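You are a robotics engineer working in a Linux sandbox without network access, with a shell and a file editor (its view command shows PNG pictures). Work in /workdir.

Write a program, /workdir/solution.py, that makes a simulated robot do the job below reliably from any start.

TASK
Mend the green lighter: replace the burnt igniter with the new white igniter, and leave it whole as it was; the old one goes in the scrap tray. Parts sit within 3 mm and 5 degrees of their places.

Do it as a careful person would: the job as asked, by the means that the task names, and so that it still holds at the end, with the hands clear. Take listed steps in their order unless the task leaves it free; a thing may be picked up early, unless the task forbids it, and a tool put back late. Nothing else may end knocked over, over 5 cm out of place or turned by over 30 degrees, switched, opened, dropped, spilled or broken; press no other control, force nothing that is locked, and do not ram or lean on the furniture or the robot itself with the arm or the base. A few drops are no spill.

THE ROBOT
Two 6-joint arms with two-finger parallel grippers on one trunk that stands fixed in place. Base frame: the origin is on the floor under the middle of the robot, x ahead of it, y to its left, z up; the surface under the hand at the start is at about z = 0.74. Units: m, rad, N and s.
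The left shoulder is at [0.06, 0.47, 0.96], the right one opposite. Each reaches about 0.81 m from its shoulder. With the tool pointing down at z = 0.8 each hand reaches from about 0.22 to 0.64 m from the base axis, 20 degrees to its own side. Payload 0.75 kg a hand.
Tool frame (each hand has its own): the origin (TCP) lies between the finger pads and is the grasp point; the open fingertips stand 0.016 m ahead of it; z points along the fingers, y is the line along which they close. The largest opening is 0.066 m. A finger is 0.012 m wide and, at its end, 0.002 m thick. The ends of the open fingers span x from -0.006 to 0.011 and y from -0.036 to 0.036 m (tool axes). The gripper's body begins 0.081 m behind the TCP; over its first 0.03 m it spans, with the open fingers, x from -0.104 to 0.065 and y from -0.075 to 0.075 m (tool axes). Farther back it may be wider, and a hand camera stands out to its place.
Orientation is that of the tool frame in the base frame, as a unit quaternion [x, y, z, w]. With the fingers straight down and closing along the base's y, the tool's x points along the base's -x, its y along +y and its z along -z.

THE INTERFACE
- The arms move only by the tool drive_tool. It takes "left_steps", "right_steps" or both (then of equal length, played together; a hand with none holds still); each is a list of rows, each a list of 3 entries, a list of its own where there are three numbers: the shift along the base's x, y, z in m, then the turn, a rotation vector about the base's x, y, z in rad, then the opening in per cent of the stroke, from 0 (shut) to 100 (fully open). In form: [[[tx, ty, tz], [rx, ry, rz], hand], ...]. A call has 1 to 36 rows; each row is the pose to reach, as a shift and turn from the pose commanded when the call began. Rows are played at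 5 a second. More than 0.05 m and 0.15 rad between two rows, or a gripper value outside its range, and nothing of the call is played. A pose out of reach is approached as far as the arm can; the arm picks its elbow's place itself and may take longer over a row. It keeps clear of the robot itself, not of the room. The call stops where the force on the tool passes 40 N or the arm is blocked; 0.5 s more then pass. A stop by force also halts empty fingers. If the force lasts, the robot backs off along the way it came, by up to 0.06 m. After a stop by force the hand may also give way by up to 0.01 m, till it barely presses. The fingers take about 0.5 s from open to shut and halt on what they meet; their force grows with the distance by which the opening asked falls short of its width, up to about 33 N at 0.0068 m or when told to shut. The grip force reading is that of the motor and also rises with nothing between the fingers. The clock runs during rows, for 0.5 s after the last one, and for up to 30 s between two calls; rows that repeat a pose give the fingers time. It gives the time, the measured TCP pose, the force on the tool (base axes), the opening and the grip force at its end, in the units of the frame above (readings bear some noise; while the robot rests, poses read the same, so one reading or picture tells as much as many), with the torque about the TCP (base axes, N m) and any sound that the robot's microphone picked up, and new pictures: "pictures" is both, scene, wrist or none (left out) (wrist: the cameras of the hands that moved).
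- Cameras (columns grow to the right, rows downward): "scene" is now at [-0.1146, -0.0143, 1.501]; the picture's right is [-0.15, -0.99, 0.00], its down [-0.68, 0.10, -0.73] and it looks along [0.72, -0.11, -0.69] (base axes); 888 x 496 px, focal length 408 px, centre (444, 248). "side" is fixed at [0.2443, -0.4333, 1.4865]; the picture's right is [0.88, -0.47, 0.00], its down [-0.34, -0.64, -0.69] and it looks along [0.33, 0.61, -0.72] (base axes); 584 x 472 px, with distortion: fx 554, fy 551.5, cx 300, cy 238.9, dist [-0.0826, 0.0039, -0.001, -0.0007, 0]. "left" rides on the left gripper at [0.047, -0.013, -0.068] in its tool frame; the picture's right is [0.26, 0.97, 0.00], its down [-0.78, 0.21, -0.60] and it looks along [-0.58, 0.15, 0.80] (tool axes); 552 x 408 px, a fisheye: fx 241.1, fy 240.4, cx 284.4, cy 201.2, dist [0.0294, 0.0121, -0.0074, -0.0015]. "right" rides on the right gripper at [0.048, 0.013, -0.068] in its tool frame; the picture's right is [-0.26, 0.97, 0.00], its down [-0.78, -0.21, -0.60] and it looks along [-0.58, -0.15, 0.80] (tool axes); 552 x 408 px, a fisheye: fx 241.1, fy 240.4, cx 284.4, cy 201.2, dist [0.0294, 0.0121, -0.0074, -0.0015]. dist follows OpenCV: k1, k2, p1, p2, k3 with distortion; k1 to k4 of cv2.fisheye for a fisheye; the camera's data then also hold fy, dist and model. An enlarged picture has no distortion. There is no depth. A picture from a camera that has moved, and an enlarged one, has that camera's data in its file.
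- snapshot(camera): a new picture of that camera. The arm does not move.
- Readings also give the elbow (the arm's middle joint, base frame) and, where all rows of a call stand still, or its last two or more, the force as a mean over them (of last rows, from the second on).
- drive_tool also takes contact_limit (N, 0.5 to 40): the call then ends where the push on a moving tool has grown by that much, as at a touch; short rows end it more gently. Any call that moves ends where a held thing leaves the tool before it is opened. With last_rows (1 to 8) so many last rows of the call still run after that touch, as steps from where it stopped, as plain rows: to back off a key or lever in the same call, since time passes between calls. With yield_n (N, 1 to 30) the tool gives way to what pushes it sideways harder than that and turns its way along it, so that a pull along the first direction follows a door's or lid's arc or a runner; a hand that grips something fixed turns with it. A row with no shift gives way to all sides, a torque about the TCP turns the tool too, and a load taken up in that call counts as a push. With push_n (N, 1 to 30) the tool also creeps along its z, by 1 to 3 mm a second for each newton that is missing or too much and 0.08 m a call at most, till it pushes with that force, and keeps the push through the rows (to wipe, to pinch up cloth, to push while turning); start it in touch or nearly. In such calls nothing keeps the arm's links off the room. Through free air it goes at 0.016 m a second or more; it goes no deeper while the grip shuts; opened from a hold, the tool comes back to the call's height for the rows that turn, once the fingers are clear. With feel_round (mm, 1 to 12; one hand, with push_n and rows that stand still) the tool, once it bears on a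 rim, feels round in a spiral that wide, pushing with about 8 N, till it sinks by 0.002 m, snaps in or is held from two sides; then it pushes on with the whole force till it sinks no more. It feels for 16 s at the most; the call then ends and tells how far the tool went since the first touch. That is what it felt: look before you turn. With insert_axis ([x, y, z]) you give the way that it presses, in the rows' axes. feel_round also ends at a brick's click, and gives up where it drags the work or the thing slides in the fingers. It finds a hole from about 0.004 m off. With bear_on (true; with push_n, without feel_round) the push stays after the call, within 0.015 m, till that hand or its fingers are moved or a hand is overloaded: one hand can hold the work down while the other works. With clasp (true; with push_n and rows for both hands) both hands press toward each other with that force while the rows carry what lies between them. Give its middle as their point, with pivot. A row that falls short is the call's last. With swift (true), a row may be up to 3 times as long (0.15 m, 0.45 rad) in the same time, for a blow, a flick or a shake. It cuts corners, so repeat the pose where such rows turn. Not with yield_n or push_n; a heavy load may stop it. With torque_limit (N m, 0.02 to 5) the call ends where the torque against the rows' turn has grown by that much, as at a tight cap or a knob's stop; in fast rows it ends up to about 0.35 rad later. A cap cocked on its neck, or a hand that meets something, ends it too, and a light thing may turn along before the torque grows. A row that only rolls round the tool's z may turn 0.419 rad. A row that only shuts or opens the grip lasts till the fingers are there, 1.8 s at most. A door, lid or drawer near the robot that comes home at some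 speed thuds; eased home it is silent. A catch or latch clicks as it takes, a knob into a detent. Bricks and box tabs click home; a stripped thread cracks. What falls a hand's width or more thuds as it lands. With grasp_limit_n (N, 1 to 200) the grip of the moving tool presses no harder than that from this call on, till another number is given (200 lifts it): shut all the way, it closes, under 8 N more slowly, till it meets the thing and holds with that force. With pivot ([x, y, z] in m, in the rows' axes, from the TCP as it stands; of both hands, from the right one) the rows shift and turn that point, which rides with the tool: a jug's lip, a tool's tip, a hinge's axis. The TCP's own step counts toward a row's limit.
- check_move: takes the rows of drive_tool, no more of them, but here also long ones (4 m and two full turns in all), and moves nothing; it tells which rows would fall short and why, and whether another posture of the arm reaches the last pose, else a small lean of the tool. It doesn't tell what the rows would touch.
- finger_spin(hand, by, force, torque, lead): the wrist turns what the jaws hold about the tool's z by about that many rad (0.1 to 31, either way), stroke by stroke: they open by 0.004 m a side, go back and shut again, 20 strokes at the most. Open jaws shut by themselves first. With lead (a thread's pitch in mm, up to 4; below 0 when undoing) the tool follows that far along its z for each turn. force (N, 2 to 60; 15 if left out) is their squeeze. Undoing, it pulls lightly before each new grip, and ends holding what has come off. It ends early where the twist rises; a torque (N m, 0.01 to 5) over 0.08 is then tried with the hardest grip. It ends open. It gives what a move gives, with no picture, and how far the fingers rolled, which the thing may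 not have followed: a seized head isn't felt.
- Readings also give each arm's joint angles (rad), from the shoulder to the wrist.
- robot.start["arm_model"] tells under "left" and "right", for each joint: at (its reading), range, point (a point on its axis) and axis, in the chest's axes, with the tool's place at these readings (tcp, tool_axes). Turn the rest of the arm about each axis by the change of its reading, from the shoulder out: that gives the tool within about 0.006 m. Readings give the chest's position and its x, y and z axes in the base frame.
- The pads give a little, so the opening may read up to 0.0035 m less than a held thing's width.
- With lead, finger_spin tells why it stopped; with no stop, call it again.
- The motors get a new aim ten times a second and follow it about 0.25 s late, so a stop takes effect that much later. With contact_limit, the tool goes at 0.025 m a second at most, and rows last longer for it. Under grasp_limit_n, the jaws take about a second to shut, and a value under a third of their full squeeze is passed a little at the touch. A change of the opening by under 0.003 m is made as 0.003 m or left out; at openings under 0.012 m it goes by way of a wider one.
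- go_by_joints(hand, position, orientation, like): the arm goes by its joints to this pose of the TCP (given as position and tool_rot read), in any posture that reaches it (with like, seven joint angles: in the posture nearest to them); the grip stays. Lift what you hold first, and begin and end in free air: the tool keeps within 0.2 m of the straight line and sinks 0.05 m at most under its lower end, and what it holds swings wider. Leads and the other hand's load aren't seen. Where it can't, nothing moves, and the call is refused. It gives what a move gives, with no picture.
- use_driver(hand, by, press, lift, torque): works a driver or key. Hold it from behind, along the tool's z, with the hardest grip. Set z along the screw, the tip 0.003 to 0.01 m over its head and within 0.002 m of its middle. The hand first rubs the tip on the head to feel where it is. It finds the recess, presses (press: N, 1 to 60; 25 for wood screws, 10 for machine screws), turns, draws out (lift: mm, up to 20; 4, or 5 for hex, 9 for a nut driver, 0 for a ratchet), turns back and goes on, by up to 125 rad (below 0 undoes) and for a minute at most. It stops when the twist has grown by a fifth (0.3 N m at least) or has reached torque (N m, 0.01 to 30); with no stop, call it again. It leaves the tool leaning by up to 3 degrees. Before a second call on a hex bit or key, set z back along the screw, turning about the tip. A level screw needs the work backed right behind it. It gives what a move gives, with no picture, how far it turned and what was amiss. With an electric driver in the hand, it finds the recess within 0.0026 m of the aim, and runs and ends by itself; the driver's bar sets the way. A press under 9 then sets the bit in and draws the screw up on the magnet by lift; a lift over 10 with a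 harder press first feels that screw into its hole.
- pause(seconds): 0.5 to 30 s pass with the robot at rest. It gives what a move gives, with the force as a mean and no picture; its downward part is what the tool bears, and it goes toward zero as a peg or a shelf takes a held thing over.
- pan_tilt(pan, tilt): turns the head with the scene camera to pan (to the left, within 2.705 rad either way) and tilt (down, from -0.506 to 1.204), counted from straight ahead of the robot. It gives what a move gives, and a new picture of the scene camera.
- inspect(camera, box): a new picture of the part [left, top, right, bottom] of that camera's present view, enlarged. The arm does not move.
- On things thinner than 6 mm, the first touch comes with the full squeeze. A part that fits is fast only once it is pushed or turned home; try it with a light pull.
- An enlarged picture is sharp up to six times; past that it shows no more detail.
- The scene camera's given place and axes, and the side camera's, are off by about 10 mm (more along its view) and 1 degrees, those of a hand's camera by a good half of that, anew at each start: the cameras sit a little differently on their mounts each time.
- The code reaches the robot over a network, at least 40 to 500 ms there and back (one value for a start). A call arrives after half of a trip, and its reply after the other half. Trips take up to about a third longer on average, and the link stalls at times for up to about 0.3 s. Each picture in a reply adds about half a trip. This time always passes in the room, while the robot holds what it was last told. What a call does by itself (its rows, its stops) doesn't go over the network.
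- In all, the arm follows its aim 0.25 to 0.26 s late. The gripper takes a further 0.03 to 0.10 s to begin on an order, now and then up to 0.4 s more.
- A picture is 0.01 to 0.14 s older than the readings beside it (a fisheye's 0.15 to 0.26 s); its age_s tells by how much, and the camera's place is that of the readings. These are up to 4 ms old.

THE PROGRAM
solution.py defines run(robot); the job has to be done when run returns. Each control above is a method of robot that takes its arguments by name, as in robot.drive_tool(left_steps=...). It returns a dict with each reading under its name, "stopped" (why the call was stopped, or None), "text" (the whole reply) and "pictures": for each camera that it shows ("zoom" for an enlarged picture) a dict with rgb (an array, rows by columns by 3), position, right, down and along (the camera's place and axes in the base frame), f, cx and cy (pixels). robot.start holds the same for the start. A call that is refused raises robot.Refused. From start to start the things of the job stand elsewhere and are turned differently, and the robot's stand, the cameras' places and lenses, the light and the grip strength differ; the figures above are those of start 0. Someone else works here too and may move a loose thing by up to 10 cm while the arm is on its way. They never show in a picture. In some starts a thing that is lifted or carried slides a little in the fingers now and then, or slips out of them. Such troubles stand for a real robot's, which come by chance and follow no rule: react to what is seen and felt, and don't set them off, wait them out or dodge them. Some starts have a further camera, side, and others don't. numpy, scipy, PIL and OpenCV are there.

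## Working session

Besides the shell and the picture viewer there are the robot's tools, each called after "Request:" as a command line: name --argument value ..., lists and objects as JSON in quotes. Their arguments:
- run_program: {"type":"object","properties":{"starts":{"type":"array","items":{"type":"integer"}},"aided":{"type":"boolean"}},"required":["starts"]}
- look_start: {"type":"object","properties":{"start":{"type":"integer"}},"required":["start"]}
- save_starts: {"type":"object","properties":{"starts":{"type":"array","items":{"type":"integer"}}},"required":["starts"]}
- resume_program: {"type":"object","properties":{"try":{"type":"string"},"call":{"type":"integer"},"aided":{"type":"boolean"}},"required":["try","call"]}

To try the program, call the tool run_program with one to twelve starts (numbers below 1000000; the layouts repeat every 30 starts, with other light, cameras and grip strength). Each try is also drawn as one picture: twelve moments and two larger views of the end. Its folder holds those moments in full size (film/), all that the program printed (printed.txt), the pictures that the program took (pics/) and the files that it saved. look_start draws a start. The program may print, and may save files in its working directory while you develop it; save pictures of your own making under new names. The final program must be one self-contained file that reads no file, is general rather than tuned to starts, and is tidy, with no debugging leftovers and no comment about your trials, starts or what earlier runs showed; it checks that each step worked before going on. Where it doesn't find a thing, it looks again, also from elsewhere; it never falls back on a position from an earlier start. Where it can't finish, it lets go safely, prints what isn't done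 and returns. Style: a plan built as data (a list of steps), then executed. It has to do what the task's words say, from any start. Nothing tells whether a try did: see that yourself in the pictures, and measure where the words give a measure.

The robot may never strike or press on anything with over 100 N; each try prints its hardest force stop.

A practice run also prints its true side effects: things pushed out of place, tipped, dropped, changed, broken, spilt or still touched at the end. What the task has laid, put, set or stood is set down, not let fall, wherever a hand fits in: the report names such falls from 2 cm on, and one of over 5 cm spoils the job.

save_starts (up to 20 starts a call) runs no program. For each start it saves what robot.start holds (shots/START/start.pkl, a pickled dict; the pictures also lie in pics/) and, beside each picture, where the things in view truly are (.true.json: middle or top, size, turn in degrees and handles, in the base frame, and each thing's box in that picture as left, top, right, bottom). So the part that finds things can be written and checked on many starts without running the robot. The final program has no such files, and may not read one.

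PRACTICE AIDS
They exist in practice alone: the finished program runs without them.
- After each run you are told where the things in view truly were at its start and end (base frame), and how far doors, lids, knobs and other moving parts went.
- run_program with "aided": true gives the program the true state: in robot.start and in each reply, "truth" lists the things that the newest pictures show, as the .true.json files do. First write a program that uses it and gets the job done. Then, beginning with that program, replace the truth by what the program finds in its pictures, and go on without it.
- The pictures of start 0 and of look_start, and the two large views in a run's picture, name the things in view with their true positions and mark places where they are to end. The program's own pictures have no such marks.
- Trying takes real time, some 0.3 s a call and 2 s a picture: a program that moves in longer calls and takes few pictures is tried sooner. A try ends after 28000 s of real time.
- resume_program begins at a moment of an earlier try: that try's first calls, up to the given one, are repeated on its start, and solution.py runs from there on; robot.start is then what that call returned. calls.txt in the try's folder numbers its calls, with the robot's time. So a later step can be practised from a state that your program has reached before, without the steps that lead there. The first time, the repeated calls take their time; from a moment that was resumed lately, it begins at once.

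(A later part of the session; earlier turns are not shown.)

```bash
cd /workdir; cat src/c_shapes.py src/d_arm.py src/e_est.py
```

```text
# ---------------------------------------------------------------- the things' shapes
# In mm. The lighter's y points to its tail, its x to the trigger's side, and z is counted from the
# surface that it lies on; the cover and the trigger share its frame when they are in place.

def box(x, y, middle=0.0):
    return [(a, b + middle) for a, b in ((-x, -y), (x, -y), (x, y), (-x, y), (-x, -y))]


TABLE_Z, BOARD_Z, TRAY_FLOOR = 0.740, 0.751, 4 * MM
SEAM, HEIGHT, BARREL_X, BARREL_TOP = 13.0, 26.0, -6.8, 18.0
COLLAR_ON, COLLAR_OFF, BARREL_TIP = -30.0, -122.0, -150.0
OUTLINE = [(2.8, -17.3), (6.1, -14.3), (11.3, -11.4), (16.5, -8.3), (21.5, -3.1), (25.1, 4.2), (26.8, 14.0),
           (27.0, 24.0), (26.3, 34.0), (25.2, 44.0), (22.3, 64.0), (19.4, 84.0), (17.0, 104.0),
           (14.8, 124.0), (12.9, 133.8), (10.3, 140.6), (5.6, 144.7), (-2.0, 146.5), (-8.0, 146.8),
           (-15.0, 146.0), (-21.4, 143.5), (-25.0, 137.2), (-26.5, 128.0), (-26.9, 104.0), (-26.5, 84.0),
           (-25.8, 64.0), (-24.8, 44.0), (-23.5, 24.0), (-21.6, 4.1), (-20.0, -5.8), (-17.5, -18.3)]
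RIM = [(0.08, 20.0), (0.14, 22.0), (0.42, 23.5), (0.95, 24.7), (1.85, 25.5), (3.0, 26.0)]
OCTAGON = [(7, 1), (0, 8), (0, 18), (7, 25)]
ROD = [(5 - 5 * np.cos(a), SEAM + 5 * np.sin(a)) for a in np.linspace(-1.5, 1.5, 21)]

BOARD = [Edges.straight("cool", box(128, 318), [(0, 0)], 5.0)]
TRAY = [Edges.straight("light", box(36, 41), [(0, 5)], 2.0), Edges.straight("dark", box(43, 48), [(0, 21)], 2.0)]
COVER = [Edges.curved("green", OUTLINE, RIM, 2.0)]
SHELL = [Edges.curved("green", OUTLINE, [(0, SEAM - 1), (0, SEAM)], 2.0)]
BARREL = [Edges.straight("cool", [(BARREL_X + 5 * s, y) for y in (-104, -48)[::s]], ROD, 2.0).fainter()
          for s in (1, -1)]
COLLAR = [Edges.straight("dark", [(12 * s, y) for y in (-8, 12)[::s]], OCTAGON, 1.0) for s in (1, -1)] + [
    Edges.straight("dark", [(x * s, 13 * s) for x in xs], [(0, 7), (0, top)], 0.4)
    for s, wide, top in ((1, 11, 21), (-1, 9.5, 19)) for xs in ((wide, 5.5), (-5.5, -wide))]
TRIGGER = [Edges.straight("red", [(1.4, 41.6), (-12.9, 41.6), (-12.9, 2.1), (-6.85, 2.1), (-6.85, 19.2), (-1.2, 23.0),
                                  (4.9, 24.2), (12.55, 22.9), (17.9, 19.85), (17.9, 41.6), (10.5, 41.6), (10.5, 48.6),
                                  (1.4, 48.6), (1.4, 41.6)], [(0, 21)], 1.0)]
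PLUNGER = Edges.straight("dark", [(-3.6, -12), (-3.6, -20.4), (3.6, -20.4), (3.6, -12)], [(0, 2.6), (0, 9.4)], 1.0)
NEW = [Edges.straight("gleam", [(5.5, 9.5), (5.5, 20.35), (-5.5, 20.35), (-5.5, 9.5)], [(0, 11.7)], 0.8),
       Edges.straight("light", [(-5.9, 5), (-5.9, -11), (5.9, -11), (5.9, 5)], [(0, 11.7)], 1.0),
       Edges.straight("brass", [(-5.5, 9), (5.5, 9)], [(0, 11.7)], 0.8).fainter(), PLUNGER]
NEW_FROM_AFAR = [Edges.straight("brass", box(5.5, 5.7, 14.7), [(0, 1), (0, 11.7)], 0.8),
                 Edges.straight("dark", box(5.5, 5.7, 14.7), [(0, 1), (0, 11.7)], 1.6),
                 Edges.straight("light", box(5.9, 10, -1), [(0, 11.7)], 1.6),
                 Edges.straight("dark", box(3.6, 4.5, -16), [(0, 2.6), (0, 9.4)], 0.8)]
BURNT = [Edges.straight("dark", [(5.9, -11), (5.9, 20.5), (-5.9, 20.5), (-5.9, -11)], [(0, 0.5), (0, 11.5)], 1.0),
         Edges.straight("dark", [(-5.7, 8.8), (5.7, 8.8)], [(0, 11.7)], 0.8), PLUNGER.fainter()]

# The fingers, in the frame of their tips, and the hand cameras' usual poses in that frame; in m.
TIP, STROKE = at(2.5, 0, 16), 0.066
MOUNT = {"left": Pose((0.0450, -0.0126, -0.0836), rot([-0.5434, -0.4182, 1.2640])),
         "right": Pose((0.0451, 0.0126, -0.0835), rot([-0.4478, -0.5826, 1.7592]))}


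def finger_section(width, side, up, bulge=0.0):
    """The four corners of one finger's cross-section, `up` metres from its tip."""
    inner, outer = width / 2 + 0.09 * up, width / 2 + 0.00156 + 0.451 * up + bulge
    front, back = 0.005 + 0.2 * up, -0.005 - 0.328 * up
    return np.array([[front, side * outer, -up], [front, side * inner, -up],
                     [back, side * inner, -up], [back, side * outer, -up]])


def finger_edges(width):
    points, along = [], []
    for side in (-1, 1):
        end, root = finger_section(width, side, 0.0), finger_section(width, side, 0.03)
        for a, b in ((root[0], end[0]), (end[1], end[2]), (end[2], root[2])):
            n = int(np.linalg.norm(b - a) / 0.0012)
            points += [a + (b - a) * (i + 0.5) / n for i in range(1, n - 1)]
            along += [side * unit(b - a)] * (n - 2)
    return Edges("dark", np.array(points)[:, None], np.array(along))


# ---------------------------------------------------------------- the arms

class Arm:
    """One arm, steered joint by joint.

    Each joint comes to rest off its command by a part due to its load and a part due to friction
    against its last motion. Both are learnt from where the moves end, and added to the next commands.
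    """
    COMPLIANCE = np.array([1 / 150, 1 / 200, 1 / 400, 0, 0, 0])
    LEAST_STEP = np.array([0.6, 0.5, 1.5, 1, 1, 1]) / 1000
    SCATTER = np.array([0.9, 1.6, 3, 4, 3.5, 4]) / 1000
    FRICTION = np.array([2.2, 22, 5, 0.5, 0.5, 0.5]) / 1000
    FRICTION_DOUBT = np.array([0.7, 5, 2, 1, 1, 1]) / 1000
    LOAD_DOUBT = np.array([10, 15, 10, 40, 20, 40]) / 1000
    LOAD_DRIFT = np.array([8, 20, 20, 80, 30, 80]) / 1000

    def __init__(self, link, hand):
        self.link, self.hand = link, hand
        self.chain = Chain(link.reply["arm_model"][hand], np.array(link.reply["chest position"]))
        self.error, self.mount = np.zeros(9), MOUNT[hand]
        self.read()
        self.opening = min(self.width, STROKE)
        self.lag = np.c_[np.zeros(6), self.FRICTION]
        self.restart()

    def read(self):
        reply, hand = self.link.reply, self.hand
        tcp = Pose(reply[hand + "_position"], Rotation.from_quat(reply[hand + "_tool_rot"]).as_matrix())
        q = np.array(reply[hand + "_joint angles"])[Chain.JOINTS]
        here, J = self.chain.forward(q)
        weight = np.array([80, 80, 80, 0.3, 0.3, 0.3])
        self.q = q + np.linalg.solve(J.T * weight @ J + np.eye(6), J.T * weight @ here.twist_to(tcp))
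        self.width, self.effort = reply[hand + "_grip_width"], np.linalg.norm(reply[hand + "_contact_force"])

    def restart(self):
        """At the start and after a stop, the robot's command is the pose that it reads."""
        self.command, self.anchor = self.q.copy(), None
        self.doubt = np.c_[self.LOAD_DOUBT, self.FRICTION_DOUBT][..., None] ** 2 * np.eye(2)

    @property
    def pose(self):
        """The best estimate of where the fingertips truly are."""
        return (self.chain.forward(self.q + self.error[:6])[0] @ TIP).shifted(self.error[6:])

    @property
    def fingers(self):
        """The fingers, cut into convex pieces."""
        pose, heights, pieces = self.pose, np.arange(0, 0.085, 0.012), []
        for side in (-1, 1):
            cuts = [finger_section(self.width, side, up, 0.6 * max(0, up - 0.035)) for up in heights]
            pieces += [pose(np.vstack(pair)) for pair in zip(cuts, cuts[1:])]
        return pieces

    def joints_for(self, pose, near):
        """The readings at which the fingertips have this pose; None if it is out of reach."""
        tcp = pose.shifted(-self.error[6:]) @ TIP.inv()
        q = self.chain.inverse(tcp, near + self.error[:6])
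        solved = np.abs(self.chain.forward(q)[0].twist_to(tcp)).max() < 1e-4
        q = q - self.error[:6]
        return q if solved and np.all((self.chain.range[:, 0] + 0.05 < q) & (q < self.chain.range[:, 1] - 0.05)) else None

    def play(self, commands, opening=None, rest=1):
        """Runs through joint commands, and then stands still for `rest` rows."""
        self.opening = self.opening if opening is None else opening
        path = [self.command]
        for q in commands:
            gap = self.chain.forward(path[-1])[0].twist_to(self.chain.forward(q)[0])
            n = int(max(np.linalg.norm(gap[:3]) / 0.04, np.linalg.norm(gap[3:]) / 0.125)) + 1
            path += list(np.linspace(path[-1], q, n + 1)[1:])
        path = path[1:] + path[-1:] * rest
        for first in range(0, len(path), 36):
            origin, part = self.chain.forward(self.command)[0], path[first:first + 36]
            twists = [origin.twist_to(self.chain.forward(q)[0]).round(4) for q in part]
            rows = [[twist[:3].tolist(), twist[3:].tolist(), 100 * self.opening / STROKE] for twist in twists]
            self.link.call("drive_tool", **{self.hand + "_steps": rows})
            self.command = self.chain.inverse(origin.nudged(twists[-1]), part[-1])

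    def move(self, goal, opening=None, free=True):
        """Takes the fingertips to a pose in a straight line; `free` says that nothing is touched on the way."""
        start, q0 = self.pose, self.q
        twist = start.twist_to(goal)
        n = int(max(np.linalg.norm(twist[:3]) / 0.025, np.linalg.norm(twist[3:]) / 0.11)) + 1
        q, lead, heading, commands = q0, self.command - q0, np.zeros(6), []
        for i in range(1, n + 1):
            target = self.joints_for(start.nudged(twist * i / n), q)
            if target is None:
                raise Trouble(f"the {self.hand} hand can't reach there")
            turns = np.abs(target - q) > self.LEAST_STEP
            heading = np.where(turns, np.sign(target - q), heading)
            lead = np.where(turns, self.lag[:, 0] + self.lag[:, 1] * heading, lead)
            q = np.where(turns, target, q)
            commands.append(q + lead)
        self.anchor = None
        self.play(commands, opening)
        self.doubt[:, 0, 0] += (self.LOAD_DRIFT * np.abs(self.q - q0).max()) ** 2 + (0.2 * self.SCATTER) ** 2
        if free:
            self._learn(heading)

    def _learn(self, heading):
        """One Kalman step for each joint that was moved."""
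        terms = np.c_[heading != 0, heading]
        surprise = (self.command - self.q - (self.lag * terms).sum(1)) * terms[:, 0]
        self.doubt[:, 0, 0] += np.maximum(np.abs(surprise) - 4 * self.SCATTER, 0) ** 2
        spread = np.einsum("jab,jb->ja", self.doubt, terms)
        gain = spread / ((spread * terms).sum(1) + self.SCATTER ** 2)[:, None]
        self.lag += gain * surprise[:, None]
        self.doubt -= gain[:, :, None] * spread[:, None]

    def push(self, force):
        """The three big joints push this force, from the place where the pushing began."""
        self.anchor = self.q if self.anchor is None else self.anchor
        torque = self.chain.forward(self.anchor)[1][:3].T @ force
        lead = self.lag[:, 0] + self.lag[:, 1] * np.clip(torque, -1, 1) + torque * self.COMPLIANCE
        self.play([np.where(self.COMPLIANCE > 0, self.anchor + lead, self.command)])

    def relax(self):
        if self.anchor is not None:
            self.anchor = None
            self.push(np.zeros(3))
            self.anchor = None

    def jaws(self, opening):
        self.relax()
        self.play([self.command], opening, rest=4)


class Link:
    """The robot, with its last readings and the sounds heard."""

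    def __init__(self, robot):
        self.robot, self.reply, self.sounds = robot, robot.start, []
        self.arms = [Arm(self, hand) for hand in HANDS]

    def call(self, control, **arguments):
        try:
            reply = getattr(self.robot, control)(**arguments)
        except self.robot.Refused as refusal:
            raise Trouble(f"{control} was refused: {refusal}") from None
        self.sounds += [line for line in reply["text"].splitlines() if line.startswith("heard")]
        if "left_position" in reply:
            self.reply = reply
            for arm in self.arms:
                arm.read()
        if reply["stopped"]:
            for arm in self.arms:
                arm.restart()
            raise Trouble(f"a move was stopped: {reply['stopped']}")
        return reply

    def heard(self, sound):
        return any(sound in line for line in self.sounds)

# ---------------------------------------------------------------- where things are

def robust_fit(A, y, weight, information, pull, scale):
    """Least squares with a prior, giving little weight to residuals beyond `scale`."""
    x = np.zeros(A.shape[1])
    for s in (scale, scale / 2, scale / 4, scale / 8):
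        w = weight / (1 + ((A @ x - y) / max(s, 0.5)) ** 2) ** 2
        total = A.T @ (A * w[:, None]) + information
        x = np.linalg.solve(total, A.T @ (w * y) + pull)
    return x, total


def find_mount(picture, hand, width):
    """The hand camera's pose in the fingertips' frame, from the fingers' outline; None if they aren't found."""
    edges, nominal = finger_edges(width), MOUNT[hand]
    points, picture.pose = edges.rings[::3, 0], nominal
    normal = unit(picture.project(points + 1e-4 * edges.along[::3]) - picture.project(points))[:, ::-1] * [-1, 1]
    light = np.log(cv2.GaussianBlur(picture.rgb.sum(2), (0, 0), 1.2) + 60)
    span = np.arange(-14, 15) * MM
    shifts = np.stack(np.meshgrid(span, span, span[::2]), -1).reshape(-1, 3) @ nominal.R.T
    uv = picture.project(points - shifts[:, None])
    score = np.clip(sample(light, uv + 2 * normal) - sample(light, uv - 2 * normal), -0.4, 0.4).mean(1)
    picture.pose = nominal.shifted(shifts[score.argmax()])
    information = np.diag(1 / np.array([0.02] * 3 + [0.05] * 3) ** 2)
    for reach in (4, 3, 2, 2):
        X, slope, off, found = picture.measure(edges, Pose(), reach)
        A = -np.c_[slope, np.cross(X - picture.pose.p, slope)]
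        x, _ = robust_fit(A, off, found, information, information @ picture.pose.twist_to(nominal), reach)
        picture.pose = picture.pose.nudged(x)
    return picture.pose if np.mean(found & (np.abs(off) < 0.6)) > 0.6 else None


class Part:
    """A thing whose pose is tracked: in the room, or relative to the hand or the part that bears it.

    `foot` is the height of its underside in its own frame, `seat` its place in the lighter,
    and `from_afar` its shape for the head's camera, where that differs. A `fallen` part may lie askew.
    """

    def __init__(self, name, shape, grip=None, foot=0.0, seat=None, from_afar=None):
        self.name, self.shape, self.grip, self.foot, self.seat = name, shape, grip, foot * MM, seat
        self.from_afar, self.frame, self.bearer, self.fallen = from_afar, None, None, False

    @property
    def pose(self):
        return self.bearer.pose @ self.frame if self.bearer else self.frame

    @property
    def held(self):
        return isinstance(self.bearer, Arm)

    @property
    def body(self):
        return self.pose(points_of(self.shape))

    @property
    def middle(self):
        """The middle of its plain outline, in its own frame."""
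        points = points_of([edges for edges in self.shape if not edges.faint])
        return (points.min(0) + points.max(0)) / 2

    def attach(self, bearer, pose):
        self.frame, self.bearer = bearer.pose.inv() @ pose, bearer


class Tracker:
    """One Kalman filter over the errors of the arms' readings and the parts' poses."""
    ARM_ERROR = np.array([0.012, 0.012, 0.015, 0.04, 0.04, 0.04, 0.002, 0.002, 0.002])
    ARM_DRIFT = np.array([0.001, 0.002, 0.002, 0.004, 0.004, 0.004, 0.001, 0.001, 0.001])

    def __init__(self, arms, parts):
        self.arms, self.parts = arms, parts
        self.slots = {arm: slice(9 * i, 9 * i + 9) for i, arm in enumerate(arms)}
        self.slots.update({part: slice(18 + 6 * i, 24 + 6 * i) for i, part in enumerate(parts)})
        self.cov = np.diag(np.r_[self.ARM_ERROR, self.ARM_ERROR, np.full(6 * len(parts), 0.01)] ** 2)
        self.seen_from = {arm: arm.q.copy() for arm in arms}

    def _reset(self, part, spread):
        slot = self.slots[part]
        self.cov[slot], self.cov[:, slot] = 0, 0
        self.cov[slot, slot] = np.diag(np.square(spread))

    def lay(self, part, pose, floor, shift=0.003, turn=0.03):
        """The part lies on a floor at this height, within about `shift` and `turn` of the pose."""
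        part.frame, part.bearer = Pose.flat(*pose.p[:2], floor - part.foot, pose.yaw), None
        self._reset(part, [shift, shift, *((0.005, 0.1, 0.15) if part.fallen else (2e-4, 1e-3, 2e-3)), turn])

    def hold(self, part, arm):
        """The part moves with the hand from now on."""
        part.attach(arm, part.pose)
        part.fallen = False
        self._reset(part, [0.001] * 3 + [0.02] * 3)

    def loosen(self, part, shift):
        """The part may have moved by about this much: on its floor, or mostly along the pads that hold it."""
        normal, play, twist = (part.bearer.pose.R[:, 1], 0.3, 0.5) if part.held else (UP, 0.0, 2.0)
        across = np.outer(normal, normal)
        along = np.eye(3) - across
        turn = twist * shift / np.ptp(points_of(part.shape), axis=0).max()
        slot = self.slots[part]
        self.cov[slot, slot] += block_diag((along + play ** 2 * across) * shift ** 2,
                                           (across + play ** 2 * along) * turn ** 2)

    def _rows(self, points, slope, camera, part):
        """How each measured edge offset depends on the filter's state."""
        A = np.zeros((len(points), len(self.cov)))
        A[:, self.slots[part]] = np.c_[slope, np.cross(points - part.pose.p, slope)]
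        for arm, sign in [(camera, -1)] + [(part.bearer, 1)] * part.held:
            tcp, J = arm.chain.forward(arm.q + arm.error[:6])
            A[:, self.slots[arm]] += sign * np.c_[np.c_[slope, np.cross(points - tcp.p, slope)] @ J, slope]
        return A

    def _apply(self, x):
        for part in self.parts:
            twist = x[self.slots[part]].reshape(2, 3)
            if part.held:
                part.frame = part.frame.nudged((twist @ part.bearer.pose.R).ravel())
            elif part.frame and not part.bearer:
                part.frame = part.frame.nudged(twist.ravel())
        for arm in self.arms:
            arm.error = arm.error + x[self.slots[arm]]

    def fit(self, camera, picture, part, reach, least):
        """Fits the part to a picture of this arm's camera, seeking its edges within `reach` pixels.

        Says whether the share `least` of the edges in view was found in a likely pose; if not, nothing is changed.
        """
        for arm in self.arms:
            moved = min(np.abs(arm.q - self.seen_from[arm]).max(), 1.0)
            self.cov[self.slots[arm], self.slots[arm]] += np.diag(self.ARM_DRIFT ** 2) * (0.01 + moved)
            self.seen_from[arm] = arm.q.copy()
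        errors, frames = [arm.error for arm in self.arms], [other.frame for other in self.parts]
        information, change = np.linalg.inv(self.cov), np.zeros(len(self.cov))
        for r in [r for r in (48, 34, 24, 16, 11, 8, 6, 4, 3) if r <= reach] + [2, 2]:
            picture.pose = camera.pose @ camera.mount
            measured = [picture.measure(edges, part.pose, r) for edges in part.shape]
            points, slope, off, found = map(np.concatenate, zip(*measured))
            A = self._rows(points, slope, camera, part)
            x, total = robust_fit(A, off, found * 1.0, information, -information @ change, r)
            self._apply(x)
            change += x
        plain = np.repeat([not edges.faint for edges in part.shape], [len(m[0]) for m in measured])
        good = np.sum(plain & found & (np.abs(A @ x - off) < 1.0))
        self.quality = good / max(1, plain.sum()), good, change @ information @ change
        if good >= max(12, least * plain.sum()) and change @ information @ change < 80:
            self.cov = np.linalg.inv(total)
            return True
        for arm, error in zip(self.arms, errors):
            arm.error = error
        for other, frame in zip(self.parts, frames):
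            other.frame = frame
        return False
```

```bash
cd /workdir; cat src/a_geo.py src/b_pic.py; cat dev/h.py dev/mk.sh dev/sub.py
```

```text
"""Mends the green lighter: collar, cover and trigger off, igniter changed, all put back.

The joints are soft and their readings are off by degrees, so every move is aimed by the hand
cameras: outlines of the parts are fitted to the pictures, and one filter keeps track of the
parts and of the arms' errors. The job itself is the list PLAN at the end.
"""
import copy
from collections import namedtuple

import cv2
import numpy as np
from scipy.interpolate import CubicSpline
from scipy.linalg import block_diag
from scipy.ndimage import map_coordinates
from scipy.spatial import cKDTree
from scipy.spatial.transform import Rotation

MM = 0.001
UP = np.array([0.0, 0.0, 1.0])
HANDS = ("left", "right")


class Trouble(Exception):
    """Something didn't go as it should."""


# ---------------------------------------------------------------- geometry

def rot(vector):
    return Rotation.from_rotvec(vector).as_matrix()


def rotvec(matrix):
    return Rotation.from_matrix(matrix).as_rotvec()


def unit(v):
    return v / (np.linalg.norm(v, axis=-1, keepdims=True) + 1e-12)


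class Pose:
    """A rigid frame: origin p and axes R."""

    def __init__(self, p=(0, 0, 0), R=None):
        self.p = np.array(p, float)
        self.R = np.eye(3) if R is None else np.array(R, float)

    @staticmethod
    def flat(x, y, z, yaw):
        return Pose((x, y, z), rot(UP * yaw))

    def __matmul__(self, other):
        return Pose(self.p + self.R @ other.p, self.R @ other.R)

    def __call__(self, points):
        return np.asarray(points, float) @ self.R.T + self.p

    def inv(self):
        return Pose(-self.R.T @ self.p, self.R.T)

    def shifted(self, shift):
        return Pose(self.p + shift, self.R)

    def nudged(self, twist):
        return Pose(self.p + twist[:3], rot(twist[3:]) @ self.R)

    def twist_to(self, other):
        return np.r_[other.p - self.p, rotvec(other.R @ self.R.T)]

    def raised(self, height):
        return self.shifted(UP * height)

    @property
    def yaw(self):
        return np.arctan2(-self.R[0, 1], self.R[1, 1])

    @property
    def angle(self):
        return np.linalg.norm(rotvec(self.R))


def at(x, y, z, R=None):
    """A pose given in mm."""
    return Pose(np.array([x, y, z]) * MM, R)


def pointing(heading, lean):
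    """Tool axes: fingers down, camera on the side of `heading`, fingertips leaning that way; in degrees."""
    return Rotation.from_euler("ZYX", [heading, -lean, 180], degrees=True).as_matrix()


class Chain:
    """Kinematics of one arm, from the robot's own arm model."""
    JOINTS = [0, 1, 3, 4, 5, 6]

    def __init__(self, model, chest):
        self.rest = np.array(model["at"])[self.JOINTS]
        self.range = np.array(model["range"])[self.JOINTS]
        self.points = np.array(model["point"])[self.JOINTS] + chest
        self.axes = unit(np.array(model["axis"])[self.JOINTS])
        axes = Rotation.from_matrix(np.array(model["tool_axes"]).T).as_matrix()
        self.tool = Pose(np.array(model["tcp"]) + chest, axes)

    def forward(self, q):
        """The TCP's pose and its Jacobian."""
        link, axes, points = Pose(), [], []
        for point, axis, R in zip(self.points, self.axes, rot(self.axes * (q - self.rest)[:, None])):
            axes.append(link.R @ axis)
            points.append(link(point))
            link = link @ Pose(point - R @ point, R)
        tcp = link @ self.tool
        return tcp, np.vstack([np.cross(axes, tcp.p - points).T, np.transpose(axes)])

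    def inverse(self, tcp, q):
        for _ in range(50):
            here, J = self.forward(q)
            miss = here.twist_to(tcp)
            if np.abs(miss).max() < 1e-6:
                break
            step = np.linalg.solve(J.T @ J + 1e-6 * np.eye(6), J.T @ miss)
            q = q + step / max(1.0, np.abs(step).max() / 0.3)
        return q


# ---------------------------------------------------------------- pictures

def sample(image, uv):
    return map_coordinates(image, [uv[..., 1], uv[..., 0]], order=1, mode="nearest")


class Edges:
    """Edge points of a thing, in its own frame.

    Each point is a ring of candidates, of which the outermost one makes the outline from a given
    view. Seen from the camera, the picture's `channel` is higher to the left of the direction `along`.
    Faint edges are used where they show, but aren't missed where they don't.
    """

    def __init__(self, channel, rings, along, faint=False):
        self.channel, self.rings, self.along, self.faint = channel, rings, along, faint

    def fainter(self):
        return Edges(self.channel, self.rings, self.along, True)

    @staticmethod
    def of_wall(channel, line, along, profile):
        """A wall over a line in the plane, with a profile of (inset, height); in mm."""
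        inward = along[:, ::-1] * [-1, 1]
        inset, height = np.transpose(profile)
        xy = line[:, None] + inward[:, None] * inset[:, None]
        rings = np.concatenate([xy, np.broadcast_to(height[:, None], xy[..., :1].shape)], -1)
        return Edges(channel, rings * MM, np.c_[along, np.zeros(len(along))])

    @staticmethod
    def curved(channel, knots, profile, step):
        knots = np.array(knots, float)
        length = np.r_[0, np.cumsum(np.linalg.norm(np.diff(knots, axis=0), axis=1))]
        curve, places = CubicSpline(length, knots, bc_type="natural"), np.arange(step / 2, length[-1], step)
        return Edges.of_wall(channel, curve(places), unit(curve(places, 1)), profile)

    @staticmethod
    def straight(channel, corners, profile, step):
        line, along = [], []
        for a, b in zip(np.array(corners[:-1], float), np.array(corners[1:], float)):
            n = max(2, int(np.linalg.norm(b - a) / step))
            line += [a + (b - a) * (i + 1) / (n + 1) for i in range(n)]
            along += [unit(b - a)] * n
        return Edges.of_wall(channel, np.array(line), np.array(along), profile)

    def outline(self, pose, eye):
        """The outline's points and directions, for a thing at `pose` seen from `eye`."""
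        rings, along = pose(self.rings), self.along @ pose.R.T
        sight = unit(rings - eye)
        outward = np.cross(sight.mean(1), along)
        return rings[np.arange(len(rings)), np.einsum("nkc,nc->nk", sight, outward).argmax(1)], along


def points_of(shape):
    return np.vstack([edges.rings.reshape(-1, 3) for edges in shape])


class Picture:
    """One picture with its camera; `pose` may be replaced by a better one."""

    def __init__(self, data):
        axes = np.stack([data["right"], data["down"], data["along"]], 1)
        self.pose = Pose(data["position"], Rotation.from_matrix(axes).as_matrix())
        self.focal = np.array([data["f"], data.get("fy", data["f"])])
        self.centre = np.array([data["cx"], data["cy"]]) - 0.5
        self.fisheye = tuple(data["dist"]) if data.get("model") == "fisheye" else ()
        self.rgb = cv2.GaussianBlur(np.asarray(data["rgb"], np.float32), (0, 0), 0.7)
        self.clear = np.zeros(self.rgb.shape[:2], np.uint8)
        self.clear[3:-3, 3:-3] = 1
        if self.fisheye:
            v, u = np.indices(self.clear.shape)
            self.clear[np.hypot(u - self.centre[0], v - self.centre[1]) > 1.09 * self.focal[0]] = 0
        r, g, b = self.rgb.transpose(2, 0, 1)
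        light, green = r + g + b, (g - 0.6 * r - 0.4 * b) / 6
        self.channels = {
            "green": green,
            "red": -green,
            "brass": (r - b) / 12,
            "gleam": (r - b) / 12 + light / 50,
            "cool": (b - r) / (light + 30) / 0.02,
            "light": light / 25,
            "dark": -light / 25,
        }

    def _stretch(self, angle):
        return 1 + sum(k * angle ** (2 * i + 2) for i, k in enumerate(self.fisheye))

    def project(self, points):
        X = (np.asarray(points) - self.pose.p) @ self.pose.R
        if not self.fisheye:
            return X[..., :2] / np.maximum(X[..., 2:], 1e-3) * self.focal + self.centre
        radius = np.hypot(X[..., 0], X[..., 1]) + 1e-12
        angle = np.minimum(np.arctan2(radius, X[..., 2]), 1.5)
        return X[..., :2] * (angle * self._stretch(angle) / radius)[..., None] * self.focal + self.centre

    def without(self, *bodies):
        """The same picture, with what lies behind these bodies (sets of points) marked as hidden."""
        view = copy.copy(self)
        view.clear = self.clear.copy()
        for points in bodies:
            hull = cv2.convexHull(np.round(self.project(points)).astype(np.int32))
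            cv2.fillConvexPoly(view.clear, hull, 0)
            cv2.polylines(view.clear, [hull], True, 0, 4)
        return view

    def measure(self, edges, pose, reach):
        """Seeks the edges of a thing at `pose` within `reach` pixels.

        Gives, for each edge point in view: its place, the pixels per metre by which it would move
        across the edge, the pixels by which the picture's edge is off, and whether there is one.
        """
        points, along = edges.outline(pose, self.pose.p)
        uv = self.project(points)
        seen = sample(self.clear, uv) > 0
        points, along, uv = points[seen], along[seen], uv[seen]
        tangent = unit(self.project(points + 1e-4 * along) - uv)
        normal = tangent[:, ::-1] * [-1, 1]
        slope = np.stack([((self.project(points + 1e-5 * e) - uv) * normal).sum(1) / 1e-5 for e in np.eye(3)], 1)
        steps = np.arange(-reach - 1.5, reach + 1.51, 0.5)
        line = uv[:, None] + steps[:, None] * normal[:, None]
        profile = sum(sample(self.channels[edges.channel], line + k * tangent[:, None]) for k in (-1, 0, 1)) / 3
        fall = (profile[:, :-4] - profile[:, 4:]) * sample(self.clear, line[:, 2:-2])
        n, best = np.arange(len(uv)), fall[:, 1:-1].argmax(1) + 1
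        before, peak, after = fall[n, best - 1], fall[n, best], fall[n, best + 1]
        fine = np.clip(0.5 * (before - after) / np.minimum(before - 2 * peak + after, -1e-9), -1, 1)
        return points, slope, steps[best + 2] + 0.5 * fine, (peak > 1) & (peak >= np.maximum(before, after))

    def seek(self, shape, centre, radius):
        """Where a thing lies flat within `radius` of `centre`, turned up to 90 degrees: (score up to 1, pose).

        The picture is redrawn as seen from above, and the outline is slid and turned over it.
        """
        shape = [edges for edges in shape if not edges.faint]
        own = points_of(shape)
        middle = (own.min(0) + own.max(0)) / 2
        size = np.linalg.norm((own - middle)[:, :2], axis=1).max()
        centre = centre + UP * middle[2]
        cell = max(size / 45, 0.5 * np.linalg.norm(centre - self.pose.p) / self.focal[0], 0.8 * MM)
        half, span = int(1.3 * size / cell) + 2, int(radius / cell)
        steps = np.arange(-half - span, half + span + 1) * cell
        grid = centre + np.stack(np.meshgrid(steps, steps, [0.0], indexing="ij"), -1)[:, :, 0]
        uv = self.project(grid)
        clear = np.float32(cv2.erode(sample(self.clear, uv), np.ones((3, 3))))
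        slopes = {}
        for name in {edges.channel for edges in shape}:
            slope = np.stack(np.gradient(cv2.GaussianBlur(sample(self.channels[name], uv), (0, 0), 1.1)), -1)
            slopes[name] = np.float32(slope * clear[..., None] / np.sqrt((slope ** 2).sum(-1, keepdims=True) + 0.36))
        count, best = sum(len(edges.rings) for edges in shape), (-1.0, None)
        for yaw in np.linspace(-np.pi / 2, np.pi / 2, int(1.5 * size / cell) + 5):
            pose = Pose.flat(*centre, yaw) @ Pose(-middle)
            needed = np.zeros((2 * half + 1, 2 * half + 1), np.float32)
            stencils = {name: np.zeros((*needed.shape, 2), np.float32) for name in slopes}
            for edges in shape:
                points, along = edges.outline(pose, self.pose.p)
                sight = points - self.pose.p
                points = self.pose.p + sight * (centre[2] - self.pose.p[2]) / sight[:, 2:]
                i, j = np.clip(np.round((points - centre)[:, :2] / cell).astype(int) + half, 0, 2 * half).T
                np.add.at(stencils[edges.channel], (i, j), along[:, 1::-1] * [-1, 1] / count)
                np.add.at(needed, (i, j), 1 / count)
            score = sum(cv2.matchTemplate(slopes[name], stencils[name], cv2.TM_CCORR) for name in slopes)
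            score /= np.maximum(cv2.matchTemplate(clear, needed, cv2.TM_CCORR), 0.7)
            i, j = np.unravel_index(score.argmax(), score.shape)
            if score[i, j] > best[0]:
                best = (score[i, j], pose.shifted([(i - span) * cell, (j - span) * cell, 0]))
        return best


# ------------- dev harness
import pickle, os, time, io
np.set_printoptions(linewidth=200,formatter=dict(float=lambda x:'%.1f'%x,int=lambda x:'%d'%x))
def fmt(p): return '%s%s'%(np.round(p.p*1e3,1),np.round(np.degrees(rotvec(p.R)),1))
LOG=open('log.txt','w'); LOOKS=[]; NC=[0]; TRUTH={}; RAW=[]
def log(*a): print('',file=LOG); print(*a,file=LOG,flush=True,end='')
_call=Link.call
def call(s,c,**k):
    NC[0]+=1
    class Spy:
        Refused=s.robot.Refused
        def __getattr__(_,n):
            def f(**kk):
                r=getattr(robot,n)(**kk); s.last=r; return r
            return f
    robot=s.robot; s.robot=Spy(); s.last=None
    try: return _call(s,c,**k)
    finally:
        s.robot=robot; r=s.last
        if r:
            for t in r.get('truth',[]):
                if 'centre' in t: TRUTH[t['name']]=t
            extra=[l[:150] for l in r['text'].splitlines() if not l.startswith(('stops so','left','right','chest','head','time','truth','pict'))]
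            if c=='drive_tool':
                a=s.arms['right_steps' in k]; h=a.hand
                print('\n  #%d t%.0f %s n%d tip%s F%s w%.1f %s'%(NC[0],r['time_s'],h[0].upper(),len(k[h+'_steps']),np.round(a.pose.p*1e3,1),np.round(r[h+'_contact_force']).astype(int),a.width*1e3,' '.join(extra)),end='',file=LOG)
            elif c=='snapshot': s.pos=list(r['pictures'][k['camera']]['position']); s.n=NC[0]
Link.call=call
_play=Arm.play
def play(s,*a,**k):
    _play(s,*a,**k); print(' e%s'%np.round((s.command-s.q)*1e3).astype(int),file=LOG,end='')
Arm.play=play
_move=Arm.move
def move(s,goal,opening=None,free=True):
    _move(s,goal,opening,free); print(' miss',np.round(goal.twist_to(s.pose)*[1e3,1e3,1e3,57.3,57.3,57.3],1),'' if free else 'touch',file=LOG,end='')
Arm.move=move
_fit=Tracker.fit
def fit(s,a,pic,part,reach,least):
    rel=a.pose.inv()@part.pose; t0=a.pose; ok=_fit(s,a,pic,part,reach,least); d=(a.pose@rel).twist_to(part.pose)*[1e3,1e3,1e3,57.3,57.3,57.3]
    log('    fit[%d] #%d %s %s%s r%d %s %.2f n%d chi%.0f d%s tipd%s'%(len(LOOKS),a.link.n,a.hand[0].upper(),part.name,'(held)'*part.held,reach,'ok' if ok else 'NO',*s.quality,np.round(d,1),np.round((a.pose.p-t0.p)*1e3,1)),fmt(part.pose) if ok and part.name!='board' else '')
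    c=a.pose@a.mount
    LOOKS.append(dict(hand=a.hand,position=a.link.pos,n=a.link.n,cam=(c.p,c.R),clear=np.packbits(pic.clear),part=part.name,pose=(part.pose.p,part.pose.R),shape=[(e.channel,e.rings,e.along,e.faint) for e in part.shape],truth=dict(TRUTH)))
    return ok
Tracker.fit=fit
_seek=Job.seek
def seek(s,pic,part,c,r,h=0.0):
    p=_seek(s,pic,part,c,r,h); log('    seek %s %.2f'%(part.name,s.score),fmt(p) if p else None); return p
Job.seek=seek
_mount=find_mount
def find_mount(p,h,w):
    m=_mount(p,h,w); log('    mount',h,m and fmt(MOUNT[h].inv()@m)); return m
_lift=Job.lift; _let=Job.let_go
def note(s):
    if hasattr(s,'miss'): log('   SEAT',s.miss[0]*1e3,fmt(s.miss[1])); del s.miss; truth()
def lift(s,a): note(s); _lift(s,a)
def let_go(s,a,o): note(s); _let(s,a,o)
Job.lift=lift; Job.let_go=let_go
def truth():
    log('   TRUTH',*['%s %s y%.0f t%.0f |'%(n[:9],np.round(np.array(t['centre'])*1e3).astype(int),t['yaw'],t['tilt']) for n,t in TRUTH.items() if 'gas l' not in n])
class Pk(pickle.Pickler):
    def persistent_id(s,o):
        for n in ('Pose','Part','Arm','Link','Job','Tracker','Chain','Edges','Grip'):
            if o is globals()[n]: return n
class Up(pickle.Unpickler):
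    def persistent_load(s,n): return globals()[n]
def save(job,name):
    l=job.link; keep=l.robot,l.reply,l.last; l.robot=l.reply=l.last=None
    Pk(open(name,'wb')).dump((job,NC[0])); l.robot,l.reply,l.last=keep
def load(robot,name):
    job,NC[0]=Up(open('/workdir/runs/'+name,'rb')).load(); job.link.robot=robot; job.link.reply=robot.start; return job
RESUME=None; LAST=99; PATCH=lambda job:None
def run(robot):
    job,first=(load(robot,'%s/state%d.pkl'%RESUME),RESUME[1]) if RESUME else (Job(robot),0)
    PATCH(job); job.link.last=None; t0=time.process_time(); marks=[]
    try:
        for number,(title,skill,*arguments) in enumerate(PLAN):
            if number<first: continue
            save(job,'state%d.pkl'%number); marks.append('%d@%d'%(number,NC[0]))
            if number>LAST: break
            job.link.sounds.clear(); CARRY[:]=0,number
            for _ in range(ATTEMPTS):
                log('=== %d %s (call %d)'%(number,title,NC[0]))
                trouble=attempt(skill,job,*arguments); truth()
                if hasattr(job,'off'): log('   off',fmt(job.off)); del job.off
                if hasattr(job,'force'): log('   force',job.force); marks.append('f%d'%job.force); del job.force
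                if not trouble: break
                print('TROUBLE',number,'call',NC[0],trouble[:160]); log('!!! TROUBLE',trouble)
                for _ in range(3):
                    t=attempt(job.regroup)
                    if not t: break
                    print('  regroup:',t[:100]); log('!!! regroup',t)
            else:
                attempt(job.withdraw); print('NOT DONE',number); break
        else: print('MENDED')
    finally:
        pickle.dump(LOOKS,open('looks.pkl','wb')); print(*marks,'cpu %.0f'%(time.process_time()-t0))
# slips on purpose: SLIP={step:(nth carry in that step, how)}; how = 'drop'
SLIP={}; CARRY=[0,None]
_carry=Job.carry
def carry(s,arm,pose,free=True):
    CARRY[0]+=1; k=(CARRY[1],CARRY[0])
    if k in SLIP:
        part=s.load(arm); start=part.pose; t=SLIP.pop(k); log('### SLIP',part.name,t)
        arm.move(start.nudged(start.twist_to(pose)*t)@part.frame.inv(),free=free); w=arm.width
        arm.play([arm.command],min(STROKE,w+0.008),rest=2); arm.play([arm.command],0.0,rest=4); truth()
        raise Trouble('dropped on purpose')
    return _carry(s,arm,pose,free)
Job.carry=carry
def shove(job,hand,name,dx,dy,yaw=0):
    """test: lay a part elsewhere without the program knowing"""
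    arm,part=job.alone(hand),getattr(job,name); before=part.pose
    if name=='collar':
        job.locate(arm,job.lighter); job.locate(arm,part); job.take(arm,part); job.tracker.hold(part,arm); job.slide_collar([-140,-160,-180]); job.lift(arm)
    else: job.pick(arm,part)
    goal=Pose.flat(before.p[0]+dx*MM,before.p[1]+dy*MM,0,np.radians(yaw)); job.set_down(arm,goal); job.lay(part,before); truth()
#!/bin/bash
# usage: mk.sh ['python lines']
cd /workdir; cat src/[a-f]_*.py dev/h.py > solution.py; for f in "$@"; do echo "$f" >> solution.py; done; python3 -m py_compile solution.py
def _path(f): return '/workdir/'+(f if '/' in f else 'src/'+f)
def sub(f,*pairs):
    s=open(_path(f)).read()
    for a,b in pairs:
        assert s.count(a)==1,(s.count(a),a)
        s=s.replace(a,b)
    open(_path(f),'w').write(s)
def between(f,a,b,new):
    s=open(_path(f)).read(); i=s.index(a); j=s.index(b,i)
    open(_path(f),'w').write(s[:i]+new+s[j:])
```

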